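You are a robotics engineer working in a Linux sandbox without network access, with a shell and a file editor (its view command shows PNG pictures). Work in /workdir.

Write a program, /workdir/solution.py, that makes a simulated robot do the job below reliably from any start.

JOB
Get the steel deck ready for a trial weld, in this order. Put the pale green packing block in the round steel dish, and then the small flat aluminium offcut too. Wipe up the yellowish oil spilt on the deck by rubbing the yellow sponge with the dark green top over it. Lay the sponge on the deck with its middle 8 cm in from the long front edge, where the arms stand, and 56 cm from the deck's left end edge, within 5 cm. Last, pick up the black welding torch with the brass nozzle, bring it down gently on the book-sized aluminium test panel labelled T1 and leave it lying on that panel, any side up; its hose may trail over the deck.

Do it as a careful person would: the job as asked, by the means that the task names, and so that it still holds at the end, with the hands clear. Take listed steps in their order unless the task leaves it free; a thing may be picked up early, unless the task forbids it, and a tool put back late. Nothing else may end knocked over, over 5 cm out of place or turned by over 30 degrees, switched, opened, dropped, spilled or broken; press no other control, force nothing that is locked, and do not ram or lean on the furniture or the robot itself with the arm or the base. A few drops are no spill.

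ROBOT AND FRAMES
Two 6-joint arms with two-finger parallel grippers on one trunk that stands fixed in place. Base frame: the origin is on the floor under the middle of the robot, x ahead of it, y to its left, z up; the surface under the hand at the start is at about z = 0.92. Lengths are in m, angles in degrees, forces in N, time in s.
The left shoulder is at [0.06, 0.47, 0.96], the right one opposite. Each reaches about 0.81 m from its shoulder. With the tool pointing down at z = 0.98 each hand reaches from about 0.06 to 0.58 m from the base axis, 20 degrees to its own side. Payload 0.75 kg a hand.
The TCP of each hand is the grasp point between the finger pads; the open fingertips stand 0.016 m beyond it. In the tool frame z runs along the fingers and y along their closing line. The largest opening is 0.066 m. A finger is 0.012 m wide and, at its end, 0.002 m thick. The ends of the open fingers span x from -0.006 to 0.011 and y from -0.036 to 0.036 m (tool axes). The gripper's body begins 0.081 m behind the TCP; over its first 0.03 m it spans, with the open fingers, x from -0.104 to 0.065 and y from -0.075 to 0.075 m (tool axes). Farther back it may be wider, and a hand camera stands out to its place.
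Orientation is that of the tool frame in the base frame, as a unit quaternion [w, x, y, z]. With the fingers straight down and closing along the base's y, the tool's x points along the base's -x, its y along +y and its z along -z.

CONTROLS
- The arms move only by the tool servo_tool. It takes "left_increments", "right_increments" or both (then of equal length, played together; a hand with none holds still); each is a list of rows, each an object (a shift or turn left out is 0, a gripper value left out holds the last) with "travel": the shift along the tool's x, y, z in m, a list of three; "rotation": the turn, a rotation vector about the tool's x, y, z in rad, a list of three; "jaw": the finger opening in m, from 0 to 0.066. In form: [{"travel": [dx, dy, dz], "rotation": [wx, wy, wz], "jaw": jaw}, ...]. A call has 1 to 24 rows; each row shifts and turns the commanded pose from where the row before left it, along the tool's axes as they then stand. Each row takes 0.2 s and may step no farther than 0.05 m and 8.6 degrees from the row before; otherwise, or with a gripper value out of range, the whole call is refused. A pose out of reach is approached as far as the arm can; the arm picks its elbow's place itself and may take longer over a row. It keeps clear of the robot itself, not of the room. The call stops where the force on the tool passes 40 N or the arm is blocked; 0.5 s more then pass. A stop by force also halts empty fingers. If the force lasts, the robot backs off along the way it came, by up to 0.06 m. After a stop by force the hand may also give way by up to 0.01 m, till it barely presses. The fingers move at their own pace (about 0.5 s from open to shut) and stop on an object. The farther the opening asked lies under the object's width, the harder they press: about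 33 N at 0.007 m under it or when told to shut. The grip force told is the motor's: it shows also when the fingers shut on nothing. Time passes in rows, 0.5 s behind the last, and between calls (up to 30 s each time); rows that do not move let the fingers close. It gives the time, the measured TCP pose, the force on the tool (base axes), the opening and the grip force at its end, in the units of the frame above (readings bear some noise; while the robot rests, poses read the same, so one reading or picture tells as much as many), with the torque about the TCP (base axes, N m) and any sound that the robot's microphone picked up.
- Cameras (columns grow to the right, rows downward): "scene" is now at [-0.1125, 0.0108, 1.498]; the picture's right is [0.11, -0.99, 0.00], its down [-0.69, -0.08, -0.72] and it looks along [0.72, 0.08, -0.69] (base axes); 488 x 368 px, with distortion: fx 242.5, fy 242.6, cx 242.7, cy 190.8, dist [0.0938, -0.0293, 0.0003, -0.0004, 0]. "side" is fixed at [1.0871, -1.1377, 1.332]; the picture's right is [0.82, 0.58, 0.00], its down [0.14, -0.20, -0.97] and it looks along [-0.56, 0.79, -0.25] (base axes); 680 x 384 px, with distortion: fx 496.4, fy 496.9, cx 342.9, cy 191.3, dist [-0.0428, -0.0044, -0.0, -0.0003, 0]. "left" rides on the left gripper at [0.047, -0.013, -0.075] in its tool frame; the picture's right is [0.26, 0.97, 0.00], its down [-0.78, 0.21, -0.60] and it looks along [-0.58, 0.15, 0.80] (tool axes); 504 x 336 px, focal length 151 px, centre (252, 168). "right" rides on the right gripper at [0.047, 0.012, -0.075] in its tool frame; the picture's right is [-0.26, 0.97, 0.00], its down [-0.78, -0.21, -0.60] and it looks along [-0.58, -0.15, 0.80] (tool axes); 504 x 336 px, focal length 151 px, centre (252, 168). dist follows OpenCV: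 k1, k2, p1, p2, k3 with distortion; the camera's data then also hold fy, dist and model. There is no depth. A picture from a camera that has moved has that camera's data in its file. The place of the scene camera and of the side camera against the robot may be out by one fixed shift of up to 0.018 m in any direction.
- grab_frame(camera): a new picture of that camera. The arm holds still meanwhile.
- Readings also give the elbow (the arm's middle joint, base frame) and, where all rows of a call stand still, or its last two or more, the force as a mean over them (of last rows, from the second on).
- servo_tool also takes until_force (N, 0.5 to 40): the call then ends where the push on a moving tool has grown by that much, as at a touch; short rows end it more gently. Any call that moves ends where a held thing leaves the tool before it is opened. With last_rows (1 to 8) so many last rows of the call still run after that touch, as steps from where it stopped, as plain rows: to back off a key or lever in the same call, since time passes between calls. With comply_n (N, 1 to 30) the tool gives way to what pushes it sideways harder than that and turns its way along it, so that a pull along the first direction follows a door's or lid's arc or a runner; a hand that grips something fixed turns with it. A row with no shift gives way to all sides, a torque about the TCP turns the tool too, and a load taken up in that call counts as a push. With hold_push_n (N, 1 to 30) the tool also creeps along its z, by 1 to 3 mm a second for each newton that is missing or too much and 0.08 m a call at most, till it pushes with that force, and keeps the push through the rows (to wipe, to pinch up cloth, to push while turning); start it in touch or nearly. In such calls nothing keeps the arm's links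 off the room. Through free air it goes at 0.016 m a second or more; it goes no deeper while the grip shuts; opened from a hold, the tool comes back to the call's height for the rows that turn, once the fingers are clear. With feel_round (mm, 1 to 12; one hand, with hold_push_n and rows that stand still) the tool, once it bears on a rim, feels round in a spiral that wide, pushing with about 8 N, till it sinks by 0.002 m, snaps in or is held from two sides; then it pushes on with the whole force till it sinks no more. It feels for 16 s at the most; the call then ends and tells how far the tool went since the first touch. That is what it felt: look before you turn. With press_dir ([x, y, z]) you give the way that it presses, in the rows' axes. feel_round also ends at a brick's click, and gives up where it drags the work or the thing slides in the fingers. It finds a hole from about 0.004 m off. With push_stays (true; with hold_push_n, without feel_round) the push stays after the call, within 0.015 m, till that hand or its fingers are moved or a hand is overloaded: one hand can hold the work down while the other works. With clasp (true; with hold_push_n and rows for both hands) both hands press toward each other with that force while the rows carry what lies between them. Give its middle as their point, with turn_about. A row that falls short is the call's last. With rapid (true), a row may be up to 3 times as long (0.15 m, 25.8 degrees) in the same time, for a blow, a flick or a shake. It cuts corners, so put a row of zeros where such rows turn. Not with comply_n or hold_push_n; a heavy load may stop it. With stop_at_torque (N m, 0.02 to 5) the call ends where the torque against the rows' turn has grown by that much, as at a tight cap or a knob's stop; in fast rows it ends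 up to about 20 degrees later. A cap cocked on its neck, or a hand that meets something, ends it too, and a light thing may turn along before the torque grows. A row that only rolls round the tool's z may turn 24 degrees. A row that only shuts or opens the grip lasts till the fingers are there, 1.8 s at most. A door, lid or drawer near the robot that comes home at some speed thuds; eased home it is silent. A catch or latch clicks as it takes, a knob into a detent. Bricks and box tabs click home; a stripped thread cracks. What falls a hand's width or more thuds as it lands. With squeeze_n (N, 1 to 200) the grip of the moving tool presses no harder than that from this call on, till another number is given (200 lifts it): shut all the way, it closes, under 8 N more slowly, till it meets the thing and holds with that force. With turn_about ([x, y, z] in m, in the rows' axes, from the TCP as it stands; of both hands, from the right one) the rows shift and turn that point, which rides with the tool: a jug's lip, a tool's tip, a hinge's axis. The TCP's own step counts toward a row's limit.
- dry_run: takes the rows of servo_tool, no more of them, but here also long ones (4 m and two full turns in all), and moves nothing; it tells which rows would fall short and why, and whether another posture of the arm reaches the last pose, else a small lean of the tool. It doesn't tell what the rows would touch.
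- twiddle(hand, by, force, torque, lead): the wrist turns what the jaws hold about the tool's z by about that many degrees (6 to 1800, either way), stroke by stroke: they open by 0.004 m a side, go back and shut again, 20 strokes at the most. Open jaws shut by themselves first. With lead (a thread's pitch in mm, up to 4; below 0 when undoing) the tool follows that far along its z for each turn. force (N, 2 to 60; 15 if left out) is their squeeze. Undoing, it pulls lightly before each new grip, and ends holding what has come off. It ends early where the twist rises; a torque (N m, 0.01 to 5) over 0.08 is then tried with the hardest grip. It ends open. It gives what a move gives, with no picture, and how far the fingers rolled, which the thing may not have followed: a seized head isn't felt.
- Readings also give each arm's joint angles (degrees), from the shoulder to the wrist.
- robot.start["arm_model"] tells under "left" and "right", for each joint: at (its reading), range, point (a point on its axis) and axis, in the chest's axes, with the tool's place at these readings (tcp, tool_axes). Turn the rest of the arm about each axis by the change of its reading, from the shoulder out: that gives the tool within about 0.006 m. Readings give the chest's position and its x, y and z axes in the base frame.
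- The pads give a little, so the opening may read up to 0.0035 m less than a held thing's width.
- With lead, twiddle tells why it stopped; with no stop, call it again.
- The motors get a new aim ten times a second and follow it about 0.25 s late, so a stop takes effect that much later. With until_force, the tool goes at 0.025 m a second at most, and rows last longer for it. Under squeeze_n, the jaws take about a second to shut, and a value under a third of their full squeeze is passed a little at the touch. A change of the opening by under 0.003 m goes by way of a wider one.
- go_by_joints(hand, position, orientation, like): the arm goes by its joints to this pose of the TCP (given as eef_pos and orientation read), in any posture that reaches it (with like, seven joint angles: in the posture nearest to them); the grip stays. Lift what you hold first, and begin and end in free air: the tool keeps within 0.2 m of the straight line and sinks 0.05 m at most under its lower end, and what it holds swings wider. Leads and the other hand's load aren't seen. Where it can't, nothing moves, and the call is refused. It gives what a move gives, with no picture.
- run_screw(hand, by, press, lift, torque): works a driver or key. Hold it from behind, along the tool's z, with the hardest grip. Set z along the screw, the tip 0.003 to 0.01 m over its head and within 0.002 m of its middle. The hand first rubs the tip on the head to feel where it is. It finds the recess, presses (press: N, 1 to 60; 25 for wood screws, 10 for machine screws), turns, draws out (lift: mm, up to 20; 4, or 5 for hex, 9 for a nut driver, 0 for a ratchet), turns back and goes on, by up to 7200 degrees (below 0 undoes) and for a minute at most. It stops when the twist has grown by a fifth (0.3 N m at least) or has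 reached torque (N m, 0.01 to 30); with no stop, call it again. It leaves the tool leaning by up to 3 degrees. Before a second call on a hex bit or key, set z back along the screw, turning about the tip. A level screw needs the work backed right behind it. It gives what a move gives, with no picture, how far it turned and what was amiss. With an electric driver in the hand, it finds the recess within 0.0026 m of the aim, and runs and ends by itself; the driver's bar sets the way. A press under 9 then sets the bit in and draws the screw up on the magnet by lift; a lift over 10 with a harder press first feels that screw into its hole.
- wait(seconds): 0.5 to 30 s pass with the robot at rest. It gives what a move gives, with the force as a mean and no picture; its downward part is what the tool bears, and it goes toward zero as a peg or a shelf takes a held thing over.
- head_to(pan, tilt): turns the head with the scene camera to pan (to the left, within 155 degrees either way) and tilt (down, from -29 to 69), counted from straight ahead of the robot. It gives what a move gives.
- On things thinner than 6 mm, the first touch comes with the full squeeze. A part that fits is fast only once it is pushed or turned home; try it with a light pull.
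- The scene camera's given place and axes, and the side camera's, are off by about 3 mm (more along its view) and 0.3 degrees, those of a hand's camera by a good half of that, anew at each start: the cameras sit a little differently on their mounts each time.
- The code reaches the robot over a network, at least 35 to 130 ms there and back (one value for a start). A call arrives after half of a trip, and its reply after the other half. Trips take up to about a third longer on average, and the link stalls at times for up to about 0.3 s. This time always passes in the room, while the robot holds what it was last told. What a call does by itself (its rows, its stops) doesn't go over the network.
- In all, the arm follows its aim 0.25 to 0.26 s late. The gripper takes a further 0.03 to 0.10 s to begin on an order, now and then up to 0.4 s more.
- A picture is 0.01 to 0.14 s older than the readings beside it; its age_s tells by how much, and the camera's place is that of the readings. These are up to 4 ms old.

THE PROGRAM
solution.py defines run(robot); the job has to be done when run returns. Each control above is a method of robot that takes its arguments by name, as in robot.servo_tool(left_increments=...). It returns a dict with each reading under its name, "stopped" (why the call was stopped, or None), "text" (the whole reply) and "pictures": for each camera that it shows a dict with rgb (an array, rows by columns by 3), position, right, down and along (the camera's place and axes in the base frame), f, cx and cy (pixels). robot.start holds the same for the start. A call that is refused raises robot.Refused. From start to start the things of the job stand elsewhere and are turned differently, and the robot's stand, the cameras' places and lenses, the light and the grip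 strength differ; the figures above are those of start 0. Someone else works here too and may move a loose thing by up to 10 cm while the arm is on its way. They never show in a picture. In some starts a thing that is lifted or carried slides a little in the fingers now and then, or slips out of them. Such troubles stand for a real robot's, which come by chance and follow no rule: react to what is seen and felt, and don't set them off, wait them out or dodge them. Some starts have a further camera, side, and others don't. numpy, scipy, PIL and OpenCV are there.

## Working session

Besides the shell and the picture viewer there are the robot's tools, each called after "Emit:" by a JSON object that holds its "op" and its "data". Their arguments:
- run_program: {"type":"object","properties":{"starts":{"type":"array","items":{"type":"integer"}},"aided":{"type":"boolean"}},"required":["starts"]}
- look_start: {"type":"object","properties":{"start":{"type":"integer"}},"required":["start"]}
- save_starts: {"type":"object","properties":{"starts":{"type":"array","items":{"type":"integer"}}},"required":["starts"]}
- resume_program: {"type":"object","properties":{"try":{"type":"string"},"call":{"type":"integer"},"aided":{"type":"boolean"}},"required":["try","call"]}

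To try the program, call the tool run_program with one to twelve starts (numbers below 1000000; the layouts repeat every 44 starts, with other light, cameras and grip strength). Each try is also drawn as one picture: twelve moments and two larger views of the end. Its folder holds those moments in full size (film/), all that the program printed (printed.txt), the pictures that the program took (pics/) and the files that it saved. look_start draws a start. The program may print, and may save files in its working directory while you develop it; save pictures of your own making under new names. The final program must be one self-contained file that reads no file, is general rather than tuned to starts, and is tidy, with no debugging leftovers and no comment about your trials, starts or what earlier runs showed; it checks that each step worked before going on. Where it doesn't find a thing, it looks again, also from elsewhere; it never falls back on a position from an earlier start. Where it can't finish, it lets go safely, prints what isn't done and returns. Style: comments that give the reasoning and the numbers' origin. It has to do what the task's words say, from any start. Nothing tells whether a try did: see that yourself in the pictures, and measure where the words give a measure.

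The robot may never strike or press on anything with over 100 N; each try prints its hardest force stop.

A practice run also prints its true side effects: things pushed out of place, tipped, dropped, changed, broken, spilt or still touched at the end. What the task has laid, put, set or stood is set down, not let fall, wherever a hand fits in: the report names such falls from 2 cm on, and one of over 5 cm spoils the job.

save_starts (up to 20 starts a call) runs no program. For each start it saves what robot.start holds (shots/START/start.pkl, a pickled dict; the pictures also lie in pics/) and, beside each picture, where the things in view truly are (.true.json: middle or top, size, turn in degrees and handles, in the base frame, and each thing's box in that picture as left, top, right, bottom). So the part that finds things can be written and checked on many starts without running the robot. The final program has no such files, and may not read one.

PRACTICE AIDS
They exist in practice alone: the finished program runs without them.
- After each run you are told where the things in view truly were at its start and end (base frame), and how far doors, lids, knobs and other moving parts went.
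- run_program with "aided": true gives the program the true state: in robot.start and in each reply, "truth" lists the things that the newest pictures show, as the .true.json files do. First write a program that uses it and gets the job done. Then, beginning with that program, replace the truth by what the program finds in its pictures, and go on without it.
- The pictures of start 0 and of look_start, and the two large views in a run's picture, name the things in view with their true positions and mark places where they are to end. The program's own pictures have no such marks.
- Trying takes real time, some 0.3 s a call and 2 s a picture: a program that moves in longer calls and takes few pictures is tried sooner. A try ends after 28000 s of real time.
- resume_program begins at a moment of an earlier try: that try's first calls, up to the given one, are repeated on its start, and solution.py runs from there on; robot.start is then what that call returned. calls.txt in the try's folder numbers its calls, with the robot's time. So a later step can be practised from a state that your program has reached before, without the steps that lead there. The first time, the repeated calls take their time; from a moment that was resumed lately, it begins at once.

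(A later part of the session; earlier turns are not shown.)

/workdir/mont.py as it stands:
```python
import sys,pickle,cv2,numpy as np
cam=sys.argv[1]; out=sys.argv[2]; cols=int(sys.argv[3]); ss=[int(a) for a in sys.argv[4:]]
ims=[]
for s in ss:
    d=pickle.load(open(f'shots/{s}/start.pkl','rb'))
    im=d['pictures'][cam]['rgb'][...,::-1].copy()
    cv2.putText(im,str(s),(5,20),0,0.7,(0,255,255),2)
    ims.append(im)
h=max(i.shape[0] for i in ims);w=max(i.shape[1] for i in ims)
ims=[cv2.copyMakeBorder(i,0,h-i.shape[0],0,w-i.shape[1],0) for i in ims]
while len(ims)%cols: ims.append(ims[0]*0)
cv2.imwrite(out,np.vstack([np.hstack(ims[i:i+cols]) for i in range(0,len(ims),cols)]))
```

View /workdir/v/m1.png

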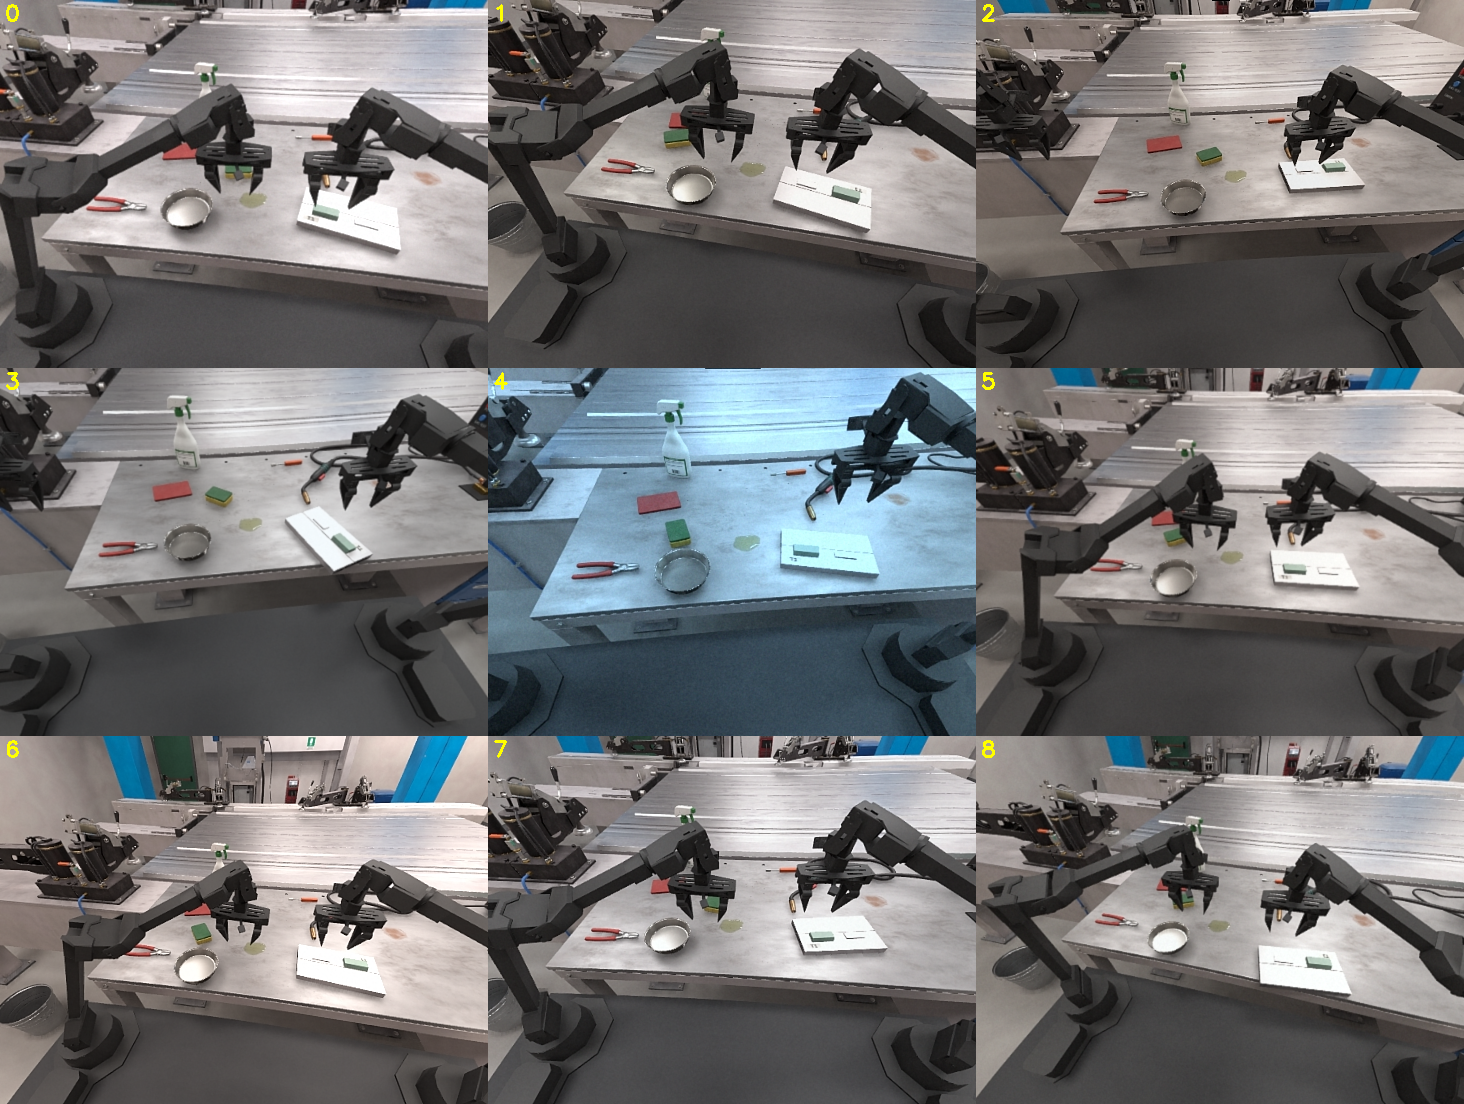

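View /workdir/v/m2.png

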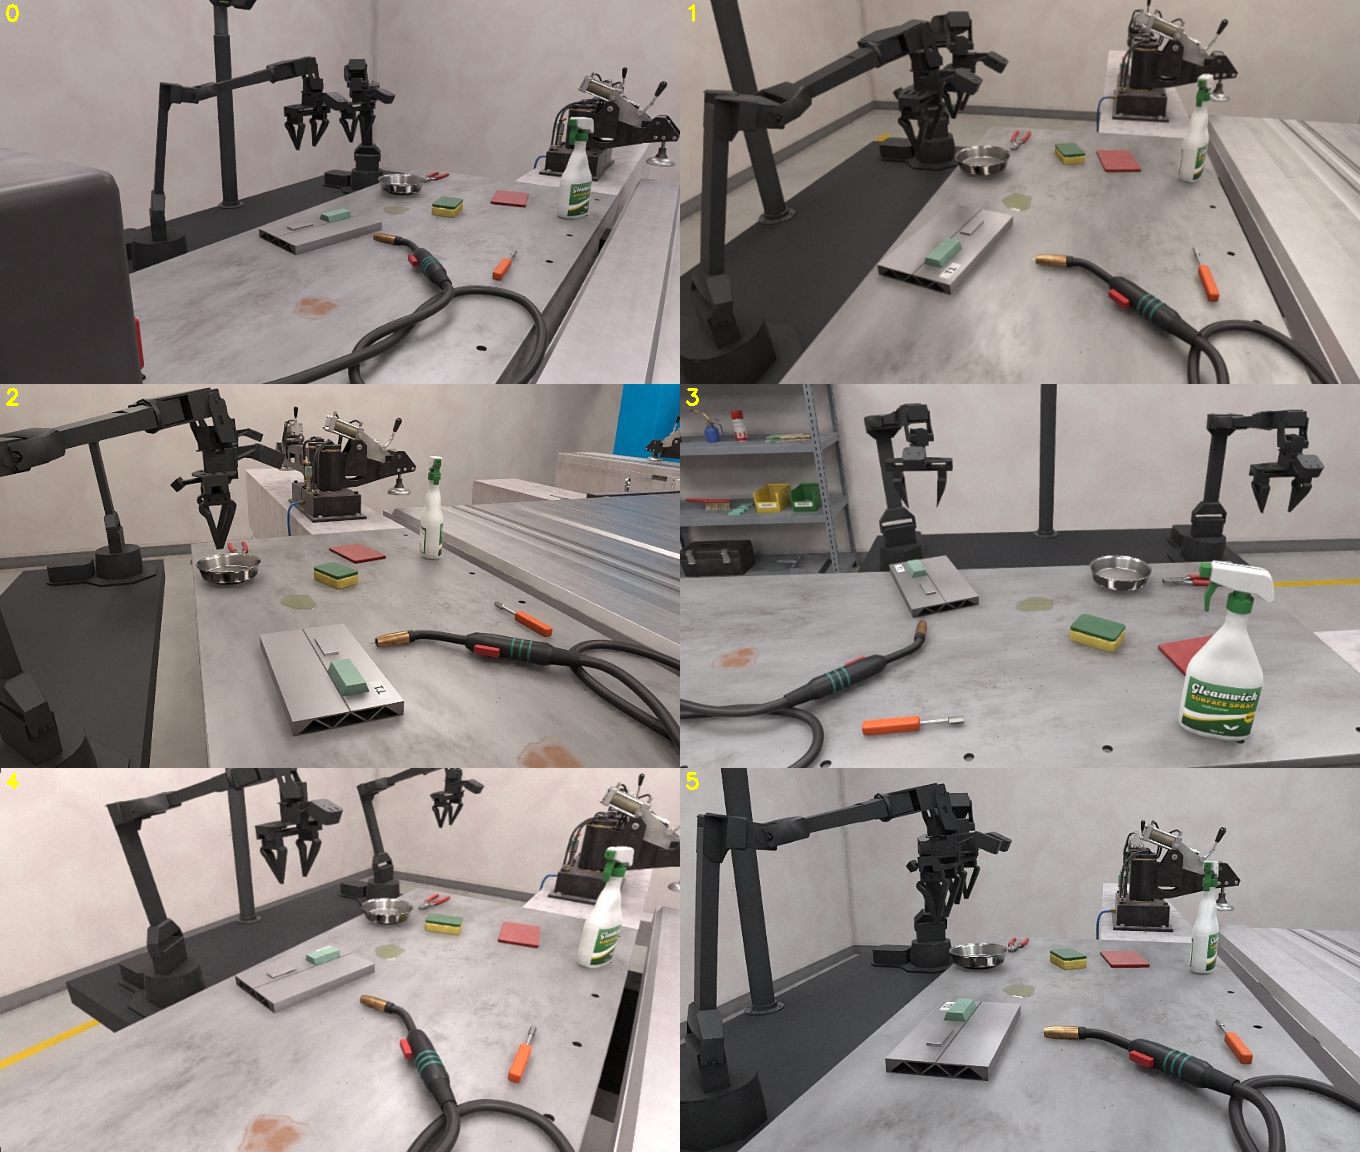

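```bash
cd /workdir; python3 mont.py right v/m1.png 3 0 1 2 3 4 5 6 7 8; python3 - <<'E'
import pickle,cv2,numpy as np,json
ims=[]
for s in range(44):
    d=pickle.load(open(f'shots/{s}/start.pkl','rb'))
    th={t['name']:t for t in json.load(open(f'shots/{s}/pics/000_side.true.json'))['things']}
    if 'aluminium test panel' not in th: continue
    b=th['aluminium test panel']['box']
    ims.append((b[2]-b[0],s,b,d['pictures']['side']['rgb']))
ims.sort(key=lambda a:-a[0])
out=[]
for w,s,b,im in ims[:6]:
    cx=(b[0]+b[2])//2; cy=(b[1]+b[3])//2
    c=cv2.getRectSubPix(im,(200,120),(cx,cy))[...,::-1]
    c=cv2.resize(c,None,fx=3.5,fy=3.5,interpolation=cv2.INTER_CUBIC); cv2.putText(c,str(s),(5,20),0,0.7,(0,255,255),2)
    out.append(c)
cv2.imwrite('v/m2.png',np.vstack([np.hstack(out[i:i+2]) for i in range(0,6,2)]))
E
```

```text
(no output)
```

View /workdir/v/m1.png

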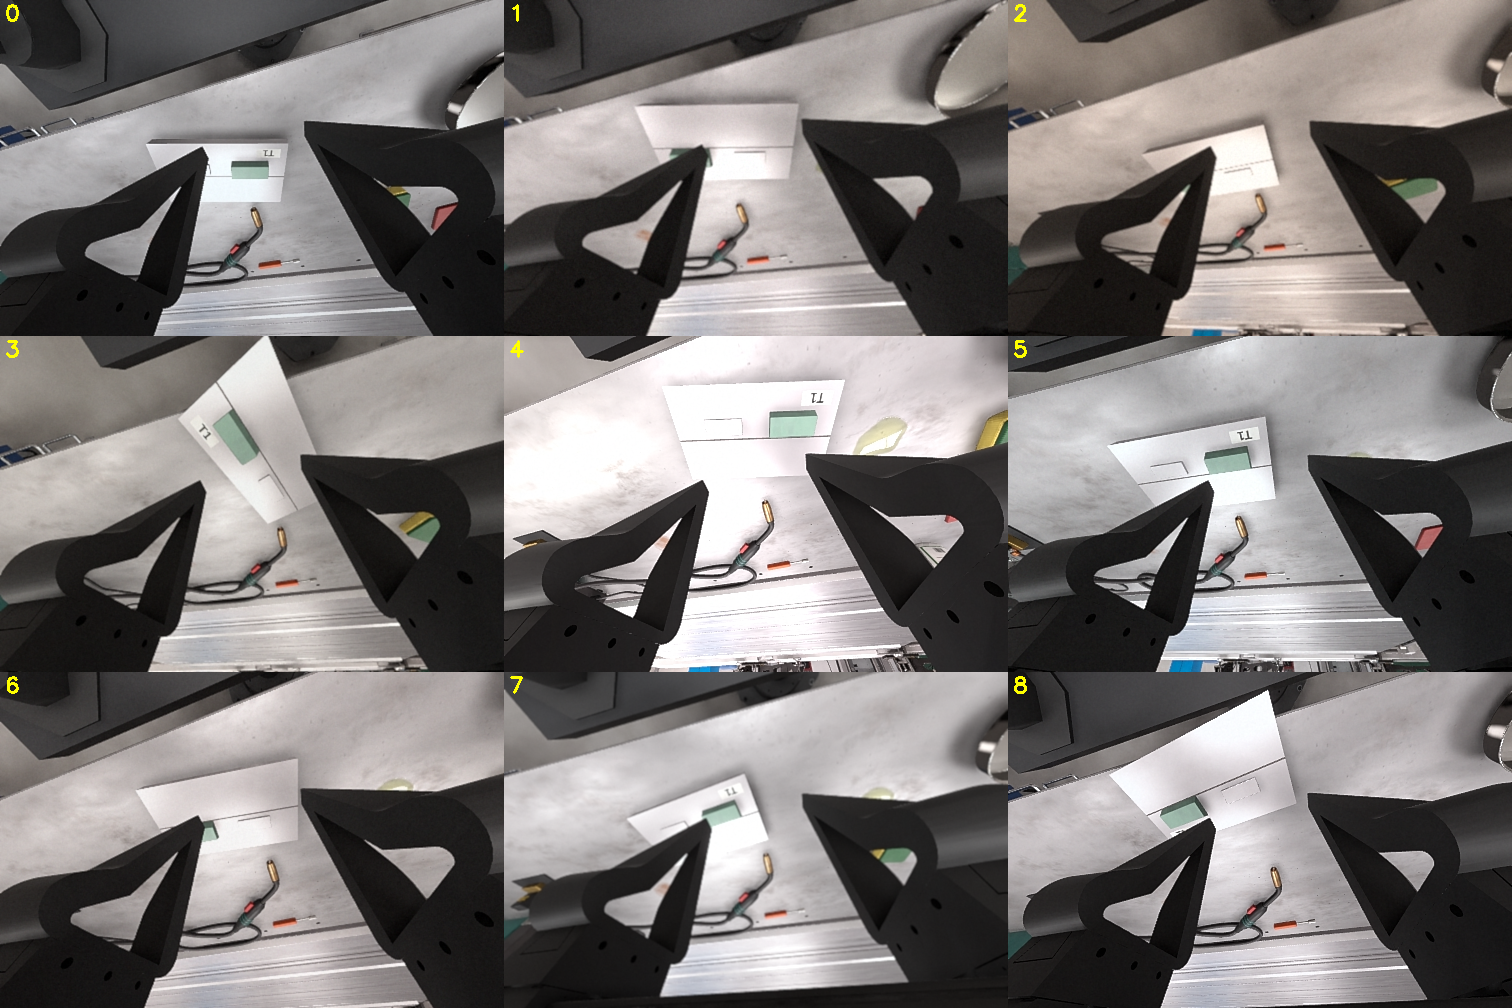

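View /workdir/v/m2.png

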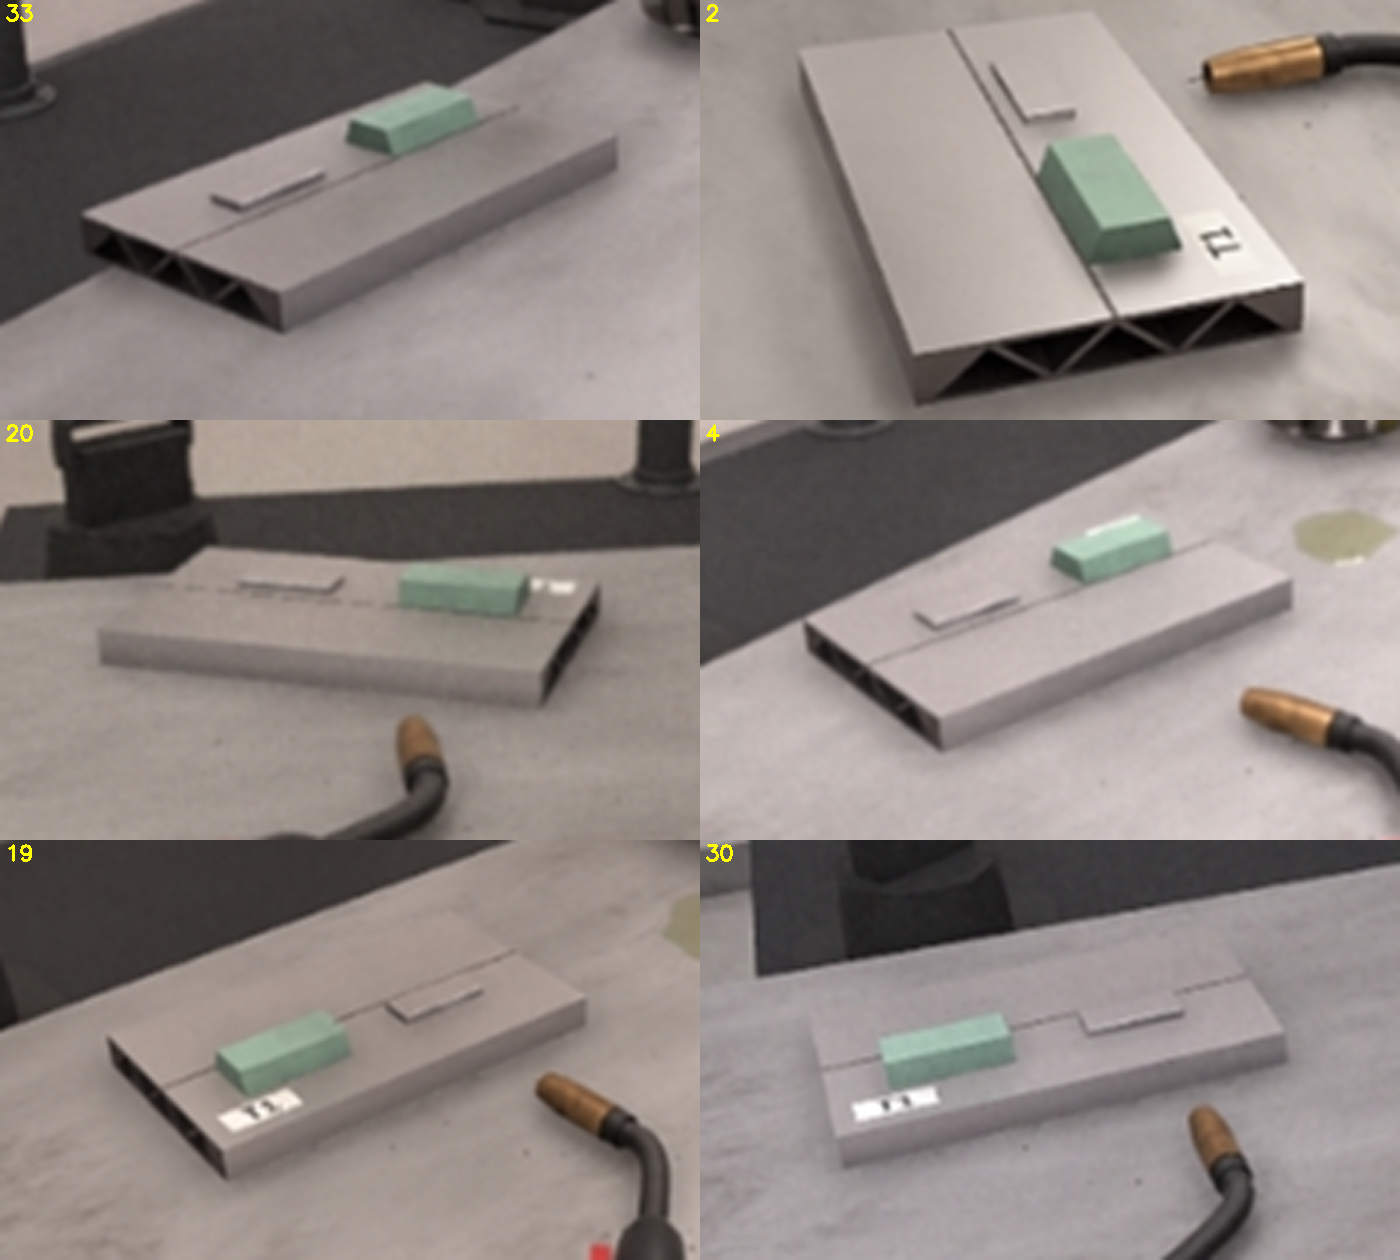

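```bash
cd /workdir; mkdir -p dev; cat > dev/util.py <<'E'
import pickle,json,cv2,numpy as np,glob
from scipy.spatial.transform import Rotation as Rot
def camR(p): return np.array([p['right'],p['down'],p['along']],float)
def proj(p,X,R=None,t=None):
    R=camR(p) if R is None else R; t=np.array(p['position']) if t is None else t
    c=(np.atleast_2d(X)-t)@R.T
    x=c[:,0]/c[:,2];y=c[:,1]/c[:,2]
    if p.get('dist') is not None:
        k1,k2,p1,p2,k3=p['dist'];r2=x*x+y*y;g=1+k1*r2+k2*r2*r2+k3*r2**3
        x,y=x*g+2*p1*x*y+p2*(r2+2*x*x),y*g+p1*(r2+2*y*y)+2*p2*x*y
    return np.c_[p['f']*x+p['cx'],p.get('fy',p['f'])*y+p['cy']]
def ortho(p,z,xr,yr,res=0.001,R=None,t=None):
    xs=np.arange(xr[1],xr[0],-res);ys=np.arange(yr[1],yr[0],-res)
    X,Y=np.meshgrid(xs,ys,indexing='ij')
    uv=proj(p,np.c_[X.ravel(),Y.ravel(),np.full(X.size,z)],R,t).astype(np.float32)
    return cv2.remap(p['rgb'],uv[:,0].reshape(X.shape),uv[:,1].reshape(X.shape),cv2.INTER_CUBIC)
def boxpts(t):
    s=np.array(t['size'])/2;a=np.radians(t['yaw']);c,n=np.cos(a),np.sin(a)
    P=np.array([[i,j,k] for i in(-1,1) for j in(-1,1) for k in(-1,1)])*s
    return P@np.array([[c,n,0],[-n,c,0],[0,0,1]])+t['centre']
def load(s): return pickle.load(open(f'/workdir/shots/{s}/start.pkl','rb'))
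def truth(s):
    th={}
    for f in glob.glob(f'/workdir/shots/{s}/pics/*.true.json'):
        for t in json.load(open(f))['things']: th[t['name']]=t
    return th
E
cat > dev/t1.py <<'E'
from util import *
for s in range(6):
    d=load(s)
    print(s,d['left_eef_pos'],d['right_eef_pos'])
    for cam in ['scene','right','left']:
        p=d['pictures'][cam]
        for t in json.load(open(f'/workdir/shots/{s}/pics/000_{cam}.true.json'))['things']:
            if t['name'] in('packing block','aluminium offcut','aluminium test panel'):
                uv=proj(p,boxpts(t)); print('  ',cam,t['name'],t['box'],np.round(np.r_[uv.min(0),uv.max(0)]-t['box'],1))
ims=[]
for s in [2,3,4,0]:
    d=load(s);p=d['pictures']['scene'];dk=truth(s)['steel deck']['top']
    ims.append(ortho(p,0.92,(dk[0]-.42,dk[0]+.42),(dk[1]-.45,dk[1]+.85),0.002)[...,::-1])
cv2.imwrite('/workdir/v/m1.png',np.vstack([np.hstack([i[:420,:650] for i in ims[:2]]),np.hstack([i[:420,:650] for i in ims[2:]])]))
E
cd dev; python3 t1.py
```

```text
0 [0.2795, 0.0798, 1.1151] [0.2583, -0.1318, 1.1153]
   scene packing block [311, 204, 339, 221] [-0.4  1.2  0.2  4.4]
   scene aluminium offcut [354, 217, 379, 230] [-0.5  3.3 -0.6  4.4]
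   scene aluminium test panel [296, 187, 401, 255] [-0.6  3.1 -1.1  2.9]
   right packing block [231, 161, 269, 179] [-3.8 -5.2 -3.  -1.9]
   right aluminium offcut [206, 164, 211, 175] [-30.8  -4.6  -2.3  -4. ]
   right aluminium test panel [146, 139, 288, 202] [-3.7 -4.9 -2.8 -5.2]
   left packing block [41, 82, 110, 125] [-1.6 11.7 -1.7 16.4]
   left aluminium offcut [0, 62, 16, 84] [-56.8  -4.8   2.3  15.5]
   left aluminium test panel [0, 21, 144, 126] [-140.2  -35.8   -2.8   48. ]
1 [0.2679, 0.1119, 1.1151] [0.2729, -0.0985, 1.115]
   scene packing block [343, 185, 373, 204] [-1.7  1.1 -2.2  2.5]
   scene aluminium offcut [308, 178, 330, 190] [-1.2  2.4 -1.8  2.6]
   scene aluminium test panel [285, 166, 384, 233] [-1.7  2.7 -2.6  2.8]
   right packing block [165, 148, 209, 168] [ 1.5 -1.3  3.4  2. ]
   right aluminium offcut [230, 151, 262, 164] [ 1.8 -2.5  2.2 -2.1]
   right aluminium test panel [130, 101, 295, 179] [ 2.5 -4.4  1.4 -0.2]
   left packing block [0, 80, 10, 107] [-65.5 -22.4  25.6   7.3]
   left aluminium offcut [42, 102, 94, 129] [20.4  3.4 17.6  7.1]
   left aluminium test panel [0, 13, 144, 130] [-139.5  -59.3   11.5   33.3]
2 [0.3971, 0.4703, 1.1118] [0.3167, -0.2733, 1.1167]
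   scene packing block [345, 162, 370, 172] [-3.5  1.5 -3.2  2.8]
   scene aluminium offcut [319, 166, 337, 173] [-3.1  2.9 -2.9  2.2]
   scene aluminium test panel [302, 158, 390, 193] [-3.   2.5 -5.1  3. ]Traceback (most recent call last):
  File "/workdir/dev/t1.py", line 9, in <module>
    uv=proj(p,boxpts(t)); print('  ',cam,t['name'],t['box'],np.round(np.r_[uv.min(0),uv.max(0)]-t['box'],1))
                                                   ~^^^^^^^
KeyError: 'box'
```

View /workdir/v/m1.png

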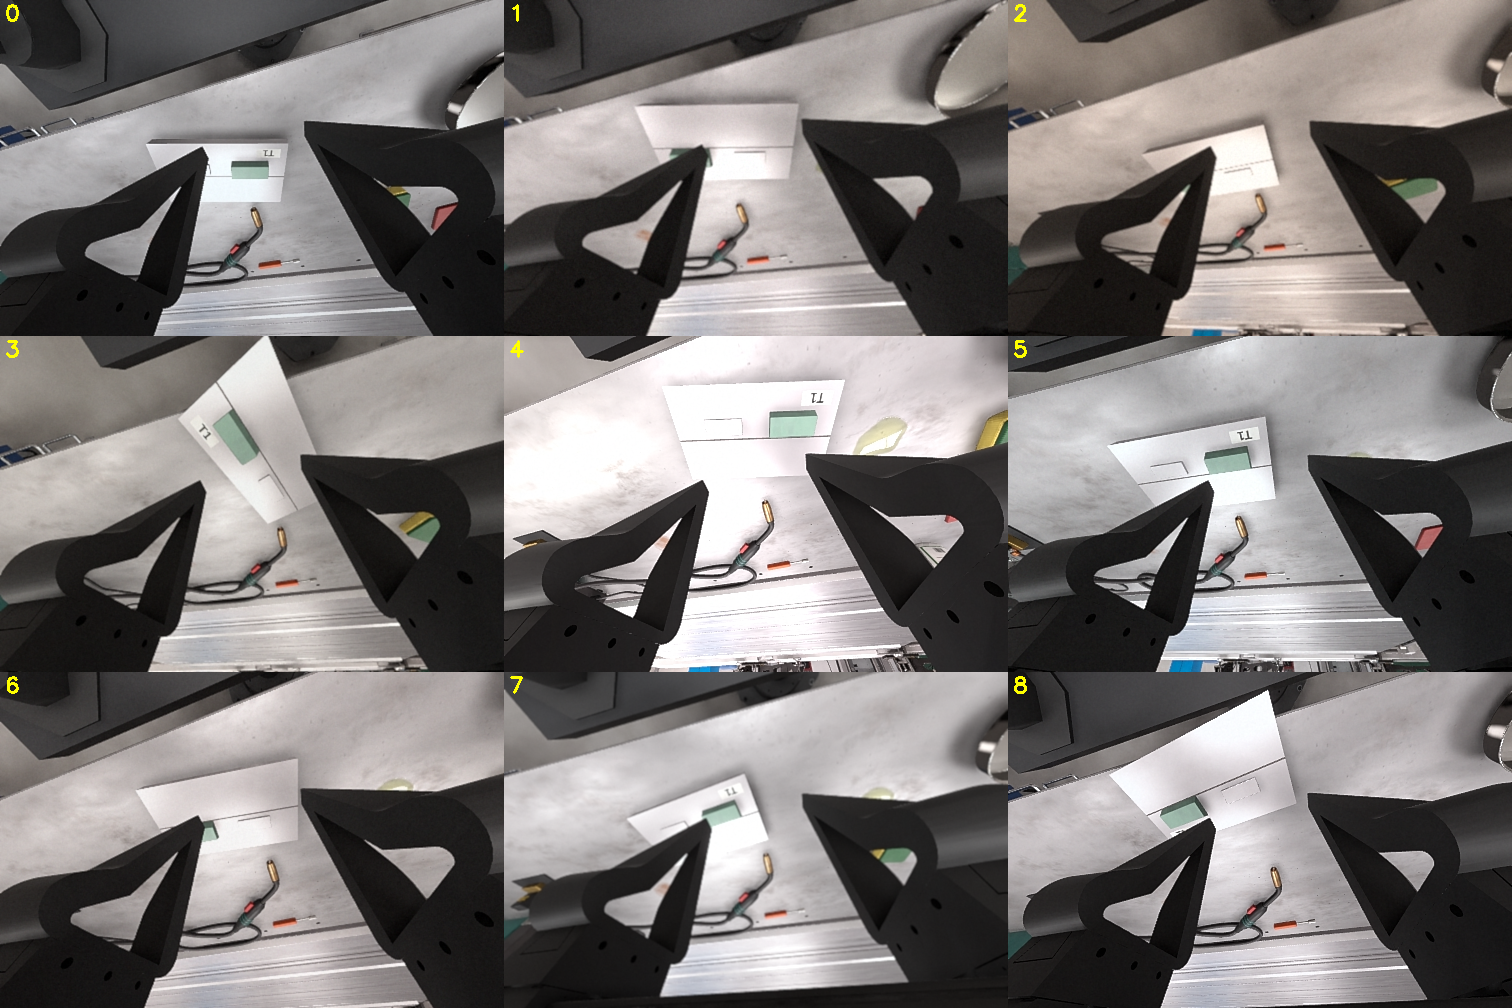

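```bash
cd /workdir/dev; cat > t1.py <<'E'
from util import *
ims=[]
for s in [2,3,4,0]:
    d=load(s);p=d['pictures']['scene'];dk=truth(s)['steel deck']['top']
    ims.append(ortho(p,0.92,(dk[0]-.42,dk[0]+.42),(dk[1]-.45,dk[1]+.85),0.002)[...,::-1])
cv2.imwrite('/workdir/v/m3.png',np.vstack([np.hstack([i[:420,:650] for i in ims[:2]]),np.hstack([i[:420,:650] for i in ims[2:]])]))
for s in range(44):
    d=load(s); print(s,d['left_eef_pos'],d['left_orientation'],d['right_eef_pos'],d['right_orientation'],d['chest axes'][0],d['pictures']['right']['f']) if s%3==0 else 0
import collections
n=collections.defaultdict(list)
for s in range(44):
    th=truth(s);dk=np.array(th['steel deck']['top'])
    for k,t in th.items():
        if 'centre' in t: n[k].append(np.array(t['centre'])-dk*[1,1,0])
for k,v in n.items(): print(k,len(v),np.min(v,0).round(3),np.max(v,0).round(3))
print(truth(3)['torch trigger'],truth(9)['scouring pad'],truth(9)['brass earth block'])
E
python3 t1.py
```

```text
0 [0.2795, 0.0798, 1.1151] [-0.003, 0.001, 1.0, 0.005] [0.2583, -0.1318, 1.1153] [-0.003, -0.001, 1.0, -0.005] [1.0, -0.0002, 0.0] 150.8
3 [0.3968, 0.4696, 1.1125] [-0.005, -0.001, 1.0, 0.001] [0.3143, -0.363, 1.1175] [-0.003, -0.001, 1.0, -0.002] [1.0, -0.0002, 0.0] 150.8
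6 [0.2798, 0.0779, 1.1145] [-0.003, 0.0, 1.0, 0.006] [0.3001, -0.1885, 1.1161] [-0.003, 0.0, 1.0, -0.004] [1.0, 0.0, 0.0] 150.8
9 [0.3284, 0.2592, 1.1167] [-0.004, 0.001, 1.0, 0.003] [0.3007, -0.4699, 1.1583] [-0.004, 0.001, 1.0, 0.0] [1.0, 0.0, 0.0] 150.8
12 [0.2725, 0.0993, 1.1151] [-0.003, 0.001, 1.0, 0.004] [0.3022, -0.7444, 1.1027] [-0.013, 0.0, 1.0, 0.014] [1.0, 0.0, 0.0] 150.8
15 [0.2752, 0.0928, 1.1153] [-0.003, 0.0, 1.0, 0.005] [0.3133, -0.1665, 1.1162] [-0.003, -0.001, 1.0, -0.003] [1.0, 0.0, 0.0] 150.8
18 [0.3006, 0.47, 1.1581] [-0.004, -0.001, 1.0, 0.0] [0.2748, -0.3156, 1.1897] [-0.003, -0.001, 1.0, -0.002] [1.0, -0.0002, 0.0] 150.8
21 [0.2739, 0.0951, 1.1155] [-0.003, 0.001, 1.0, 0.006] [0.2662, -0.1146, 1.1152] [-0.003, 0.0, 1.0, -0.005] [1.0, -0.0002, 0.0] 150.8
24 [0.3002, 0.4702, 1.1578] [-0.004, 0.001, 1.0, -0.001] [0.2771, -0.2214, 1.1479] [-0.003, 0.0, 1.0, -0.003] [1.0, 0.0, 0.0] 150.8
27 [0.3973, 0.4707, 1.1372] [-0.005, 0.001, 1.0, -0.001] [0.3673, -0.4284, 1.1423] [-0.004, 0.0, 1.0, -0.002] [1.0, -0.0002, 0.0] 150.8
30 [0.3005, 0.4703, 1.1591] [-0.002, 0.001, 1.0, -0.001] [0.2539, -0.3336, 1.1988] [-0.003, 0.0, 1.0, -0.002] [1.0, 0.0, 0.0] 150.8
33 [0.273, 0.0985, 1.1147] [-0.003, 0.001, 1.0, 0.007] [0.2658, -0.1167, 1.1154] [-0.003, 0.0, 1.0, -0.005] [1.0, -0.0002, 0.0] 150.8
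36 [0.397, 0.4692, 1.1386] [-0.005, -0.001, 1.0, 0.0] [0.3625, -0.447, 1.1415] [-0.004, 0.0, 1.0, -0.001] [1.0, 0.0, 0.0] 150.8
39 [0.2881, 0.0405, 1.1146] [-0.003, 0.0, 1.0, 0.005] [0.3643, -0.2978, 1.1168] [-0.003, 0.0, 1.0, -0.002] [1.0, -0.0002, 0.0] 150.8
42 [0.2814, 0.0724, 1.1151] [-0.003, 0.001, 1.0, 0.005] [0.2569, -0.133, 1.1483] [-0.002, -0.001, 1.0, -0.004] [1.0, -0.0002, 0.0] 150.8
packing block 44 [-0.313 -0.201  0.95 ] [-0.15   0.041  0.95 ]
steel parts dish 44 [-0.286  0.33   0.941] [-0.189  0.415  0.941]
aluminium offcut 44 [-0.306 -0.231  0.945] [-0.152  0.044  0.945]
sponge 44 [-0.137  0.255  0.936] [0.039 0.489 0.936]
welding torch 44 [ 0.071 -0.142  0.938] [ 0.071 -0.142  0.938]
aluminium test panel 44 [-0.283 -0.181  0.931] [-0.171  0.052  0.931]
gas nozzle 42 [-0.03  -0.052  0.93 ] [-0.029 -0.051  0.93 ]
pliers 42 [-0.228  0.599  0.928] [-0.228  0.599  0.928]
torch trigger 21 [ 0.092 -0.153  0.939] [ 0.093 -0.152  0.939]
scouring pad 10 [0.09  0.49  0.925] [0.09  0.49  0.925]
brass earth block 2 [-0.064 -0.74   0.958] [-0.064 -0.74   0.958]
rubber pad 2 [-0.07  -0.74   0.923] [-0.07  -0.74   0.923]
{'name': 'torch trigger', 'centre': [0.713, -0.452, 0.939], 'moves': 'slides', 'axis': [0.74, 0.67, -0.01], 'now': -0.0, 'shut_open': [0.0, 0.005]} {'name': 'scouring pad', 'centre': [0.66, 0.44, 0.925], 'size': [0.15, 0.1, 0.009], 'yaw': -78.0, 'tilt': 0, 'foot_top_z': [0.92, 0.929], 'box': [261, 219, 312, 243]} {'name': 'brass earth block', 'centre': [0.506, -0.79, 0.958], 'size': [0.052, 0.068, 0.065], 'yaw': -90.0, 'tilt': 0, 'foot_top_z': [0.926, 0.991], 'handles': [[0.5, -0.79, 0.976]]}
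```

View /workdir/v/m3.png

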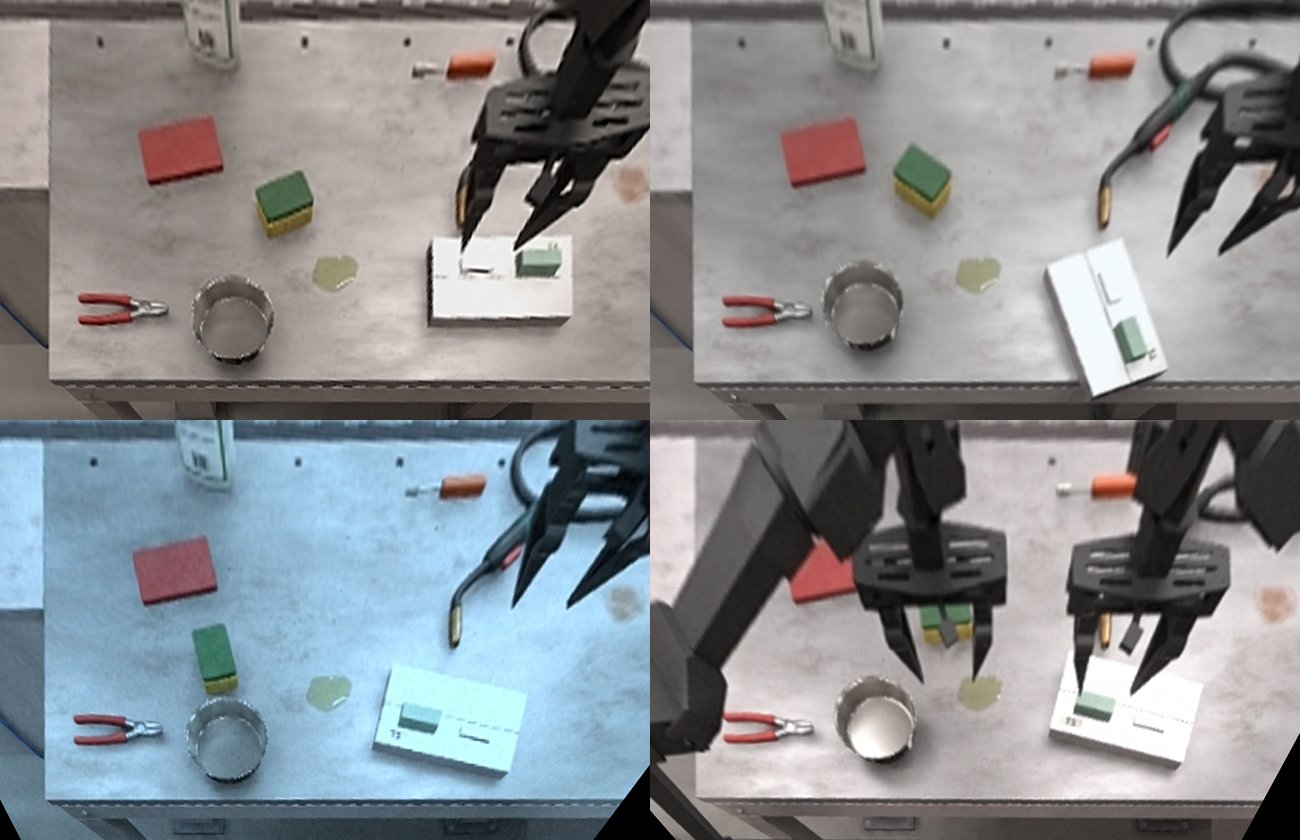

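```bash
cd /workdir; cat > solution.py <<'E'
import numpy as np, pickle, time
from scipy.spatial.transform import Rotation as Rot
def pose(r,h):
    q=r[h+'_orientation']; return np.array(r[h+'_eef_pos']),Rot.from_quat([q[1],q[2],q[3],q[0]]).as_matrix()
def run(robot):
    log=[]
    r=robot.start
    print([k for k in r])
    def show(tag,r):
        print(tag,r['clock'],r['right_eef_pos'],r['right_orientation'],r['right_contact_force'],r['right_joint angles'],r['right_gripper_width'],r['stopped'],list(r['pictures']))
        log.append((tag,r))
    show('start',r)
    for i in range(3):
        r=robot.servo_tool(right_increments=[{'travel':[0,0,0]}]); show('zero',r)
    print(r['text'])
    for i in range(4):
        r=robot.servo_tool(right_increments=[{'travel':[0,0,0.002]}]); show('z2mm',r)
    for i in range(2):
        r=robot.servo_tool(right_increments=[{'travel':[0,0,0.02]}]); show('z20mm',r)
    for i in range(2):
        r=robot.servo_tool(right_increments=[{'travel':[0,0,-0.02]}]); show('z-20mm',r)
    for i in range(4):
        r=robot.servo_tool(right_increments=[{'travel':[0,0.002,0]}]); show('y2mm',r)
    for i in range(4):
        r=robot.servo_tool(right_increments=[{'travel':[0,-0.002,0]}]); show('y-2mm',r)
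    for i in range(4):
        r=robot.servo_tool(right_increments=[{'travel':[-0.002,0,0]}]); show('x-2mm',r)
    r=robot.servo_tool(right_increments=[{'travel':[-0.02,-0.03,0]}]*4); show('far',r)
    r=robot.wait(seconds=2); show('wait',r)
    r=robot.servo_tool(right_increments=[{'travel':[0.02,0.03,0]}]*4); show('back',r)
    r=robot.grab_frame(camera='right'); print(r['text']); show('pic',r); print(r.get('truth'))
    r=robot.dry_run(right_increments=[{'travel':[-0.4,0,0]}]); print(r)
    r=robot.dry_run(right_increments=[{'travel':[-0.05,0,0]}]); print(r)
    r=robot.head_to(pan=-10,tilt=50); print(r['text']); show('head',r)
    r=robot.grab_frame(camera='scene'); show('pic',r)
    pickle.dump(log,open('log.pkl','wb'))
E
```

```text
(no output)
```

Emit:
{"op": "run_program", "data": {"starts": [0], "aided": true}}

```text
start 0: the program crashed; ended at 23 s after 27 calls; force stops 0; side effects: sponge was laid on the spill, not wiped over it; picture: runs/004_start0/film.png
truly, at the start (base frame, m): packing block middle [0.378, -0.175, 0.95], turned -104.0 degrees; steel parts dish middle [0.343, 0.229, 0.941], turned 168.0 degrees; aluminium offcut middle [0.351, -0.282, 0.945], turned -104.0 degrees; sponge middle [0.558, 0.105, 0.936]; steel deck top [0.57, -0.15, 0.92], turned -90.0 degrees; welding torch middle [0.641, -0.292, 0.938], turned -90.0 degrees; aluminium test panel middle [0.383, -0.238, 0.931], turned -104.0 degrees; gas nozzle middle [0.54, -0.202, 0.93], turned -90.0 degrees; pliers middle [0.342, 0.449, 0.928], turned -90.0 degrees
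truly, at the end (base frame, m): packing block middle [0.378, -0.175, 0.95], turned -104.0 degrees; steel parts dish middle [0.343, 0.229, 0.941], turned 168.0 degrees; aluminium offcut middle [0.351, -0.282, 0.945], turned -104.0 degrees; sponge middle [0.558, 0.105, 0.936]; steel deck top [0.57, -0.15, 0.92], turned -90.0 degrees; welding torch middle [0.641, -0.292, 0.938], turned -90.0 degrees; aluminium test panel middle [0.383, -0.238, 0.931], turned -104.0 degrees; gas nozzle middle [0.54, -0.202, 0.93], turned -90.0 degrees; pliers middle [0.342, 0.449, 0.928], turned -90.0 degrees
truly, parts that move: torch trigger slides from 0 (shut) to 5 (open) mm: -0 at the start, -0 to -0 on the way, -0 at the end
 1.1093] [-0.002, -0.001, 1.0, -0.003] [-8.8, -15.1, -12.3] [59.8, 8.4, 0.0, 69.9, 0.1, 102.1, 59.7] 0.066 None []
y2mm 11.6 [0.2577, -0.1264, 1.1089] [-0.002, -0.001, 1.0, -0.003] [-7.6, -15.3, -12.3] [60.1, 8.7, 0.0, 69.6, 0.1, 102.2, 59.9] 0.066 None []
y-2mm 12.3 [0.2578, -0.1262, 1.1089] [-0.002, -0.001, 1.0, -0.003] [-5.6, -8.1, -6.9] [60.1, 8.7, 0.0, 69.5, 0.1, 102.2, 59.9] 0.066 None []
y-2mm 13.1 [0.2575, -0.1263, 1.1081] [-0.003, -0.001, 1.0, -0.003] [3.8, 8.9, 9.0] [60.1, 8.7, 0.0, 69.7, 0.1, 102.2, 59.9] 0.066 None []
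y-2mm 13.9 [0.2586, -0.1279, 1.1067] [-0.004, -0.001, 1.0, -0.006] [5.2, 10.6, 8.5] [59.8, 8.7, 0.0, 70.0, 0.1, 102.1, 59.7] 0.066 None []
y-2mm 14.7 [0.259, -0.129, 1.1049] [-0.005, -0.001, 1.0, -0.009] [6.6, 14.0, 10.0] [59.7, 8.7, 0.0, 70.4, 0.1, 102.1, 59.6] 0.066 None []
x-2mm 15.4 [0.26, -0.1297, 1.1047] [-0.005, -0.001, 1.0, -0.009] [3.5, 8.5, 3.9] [59.5, 8.7, 0.0, 70.4, 0.1, 102.1, 59.4] 0.066 None []
x-2mm 16.2 [0.2621, -0.1313, 1.1048] [-0.005, 0.0, 1.0, -0.008] [-3.9, -5.8, -7.2] [59.2, 8.7, 0.0, 70.4, 0.1, 102.1, 59.1] 0.066 None []
x-2mm 17.0 [0.2641, -0.1317, 1.1056] [-0.004, 0.0, 1.0, -0.007] [-7.4, -10.8, -10.8] [58.9, 8.6, 0.0, 70.3, 0.1, 102.1, 58.8] 0.066 None []
x-2mm 17.7 [0.2647, -0.1321, 1.106] [-0.004, 0.0, 1.0, -0.007] [-5.8, -10.2, -9.6] [58.7, 8.6, 0.0, 70.2, 0.1, 102.1, 58.7] 0.066 None []
far 19.1 [0.3502, -0.2508, 1.1037] [-0.012, -0.001, 1.0, -0.007] [14.9, 9.2, 9.2] [37.0, 2.6, 0.0, 78.6, 0.2, 100.5, 36.9] 0.066 None []
wait 21.7 [0.3509, -0.2516, 1.1031] [-0.012, 0.0, 1.0, -0.007] [12.3, 10.5, 8.0] [36.8, 2.5, 0.0, 78.7, 0.2, 100.4, 36.7] 0.066 None []
back 23.0 [0.2669, -0.1351, 1.1092] [-0.003, -0.001, 1.0, -0.002] [-8.6, -14.2, -12.4] [58.2, 8.1, 0.0, 70.4, 0.2, 102.0, 58.1] 0.066 None []
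taken
Traceback (most recent call last):
  File "solution.py", line 31, in run
    r=robot.grab_frame(camera='right'); print(r['text']); show('pic',r); print(r.get('truth'))
                                                          ~~~~^^^^^^^^^
  File "solution.py", line 10, in show
    print(tag,r['clock'],r['right_eef_pos'],r['right_orientation'],r['right_contact_force'],r['right_joint angles'],r['right_gripper_width'],r['stopped'],list(r['pictures']))
              ~^^^^^^^^^
KeyError: 'clock'
```

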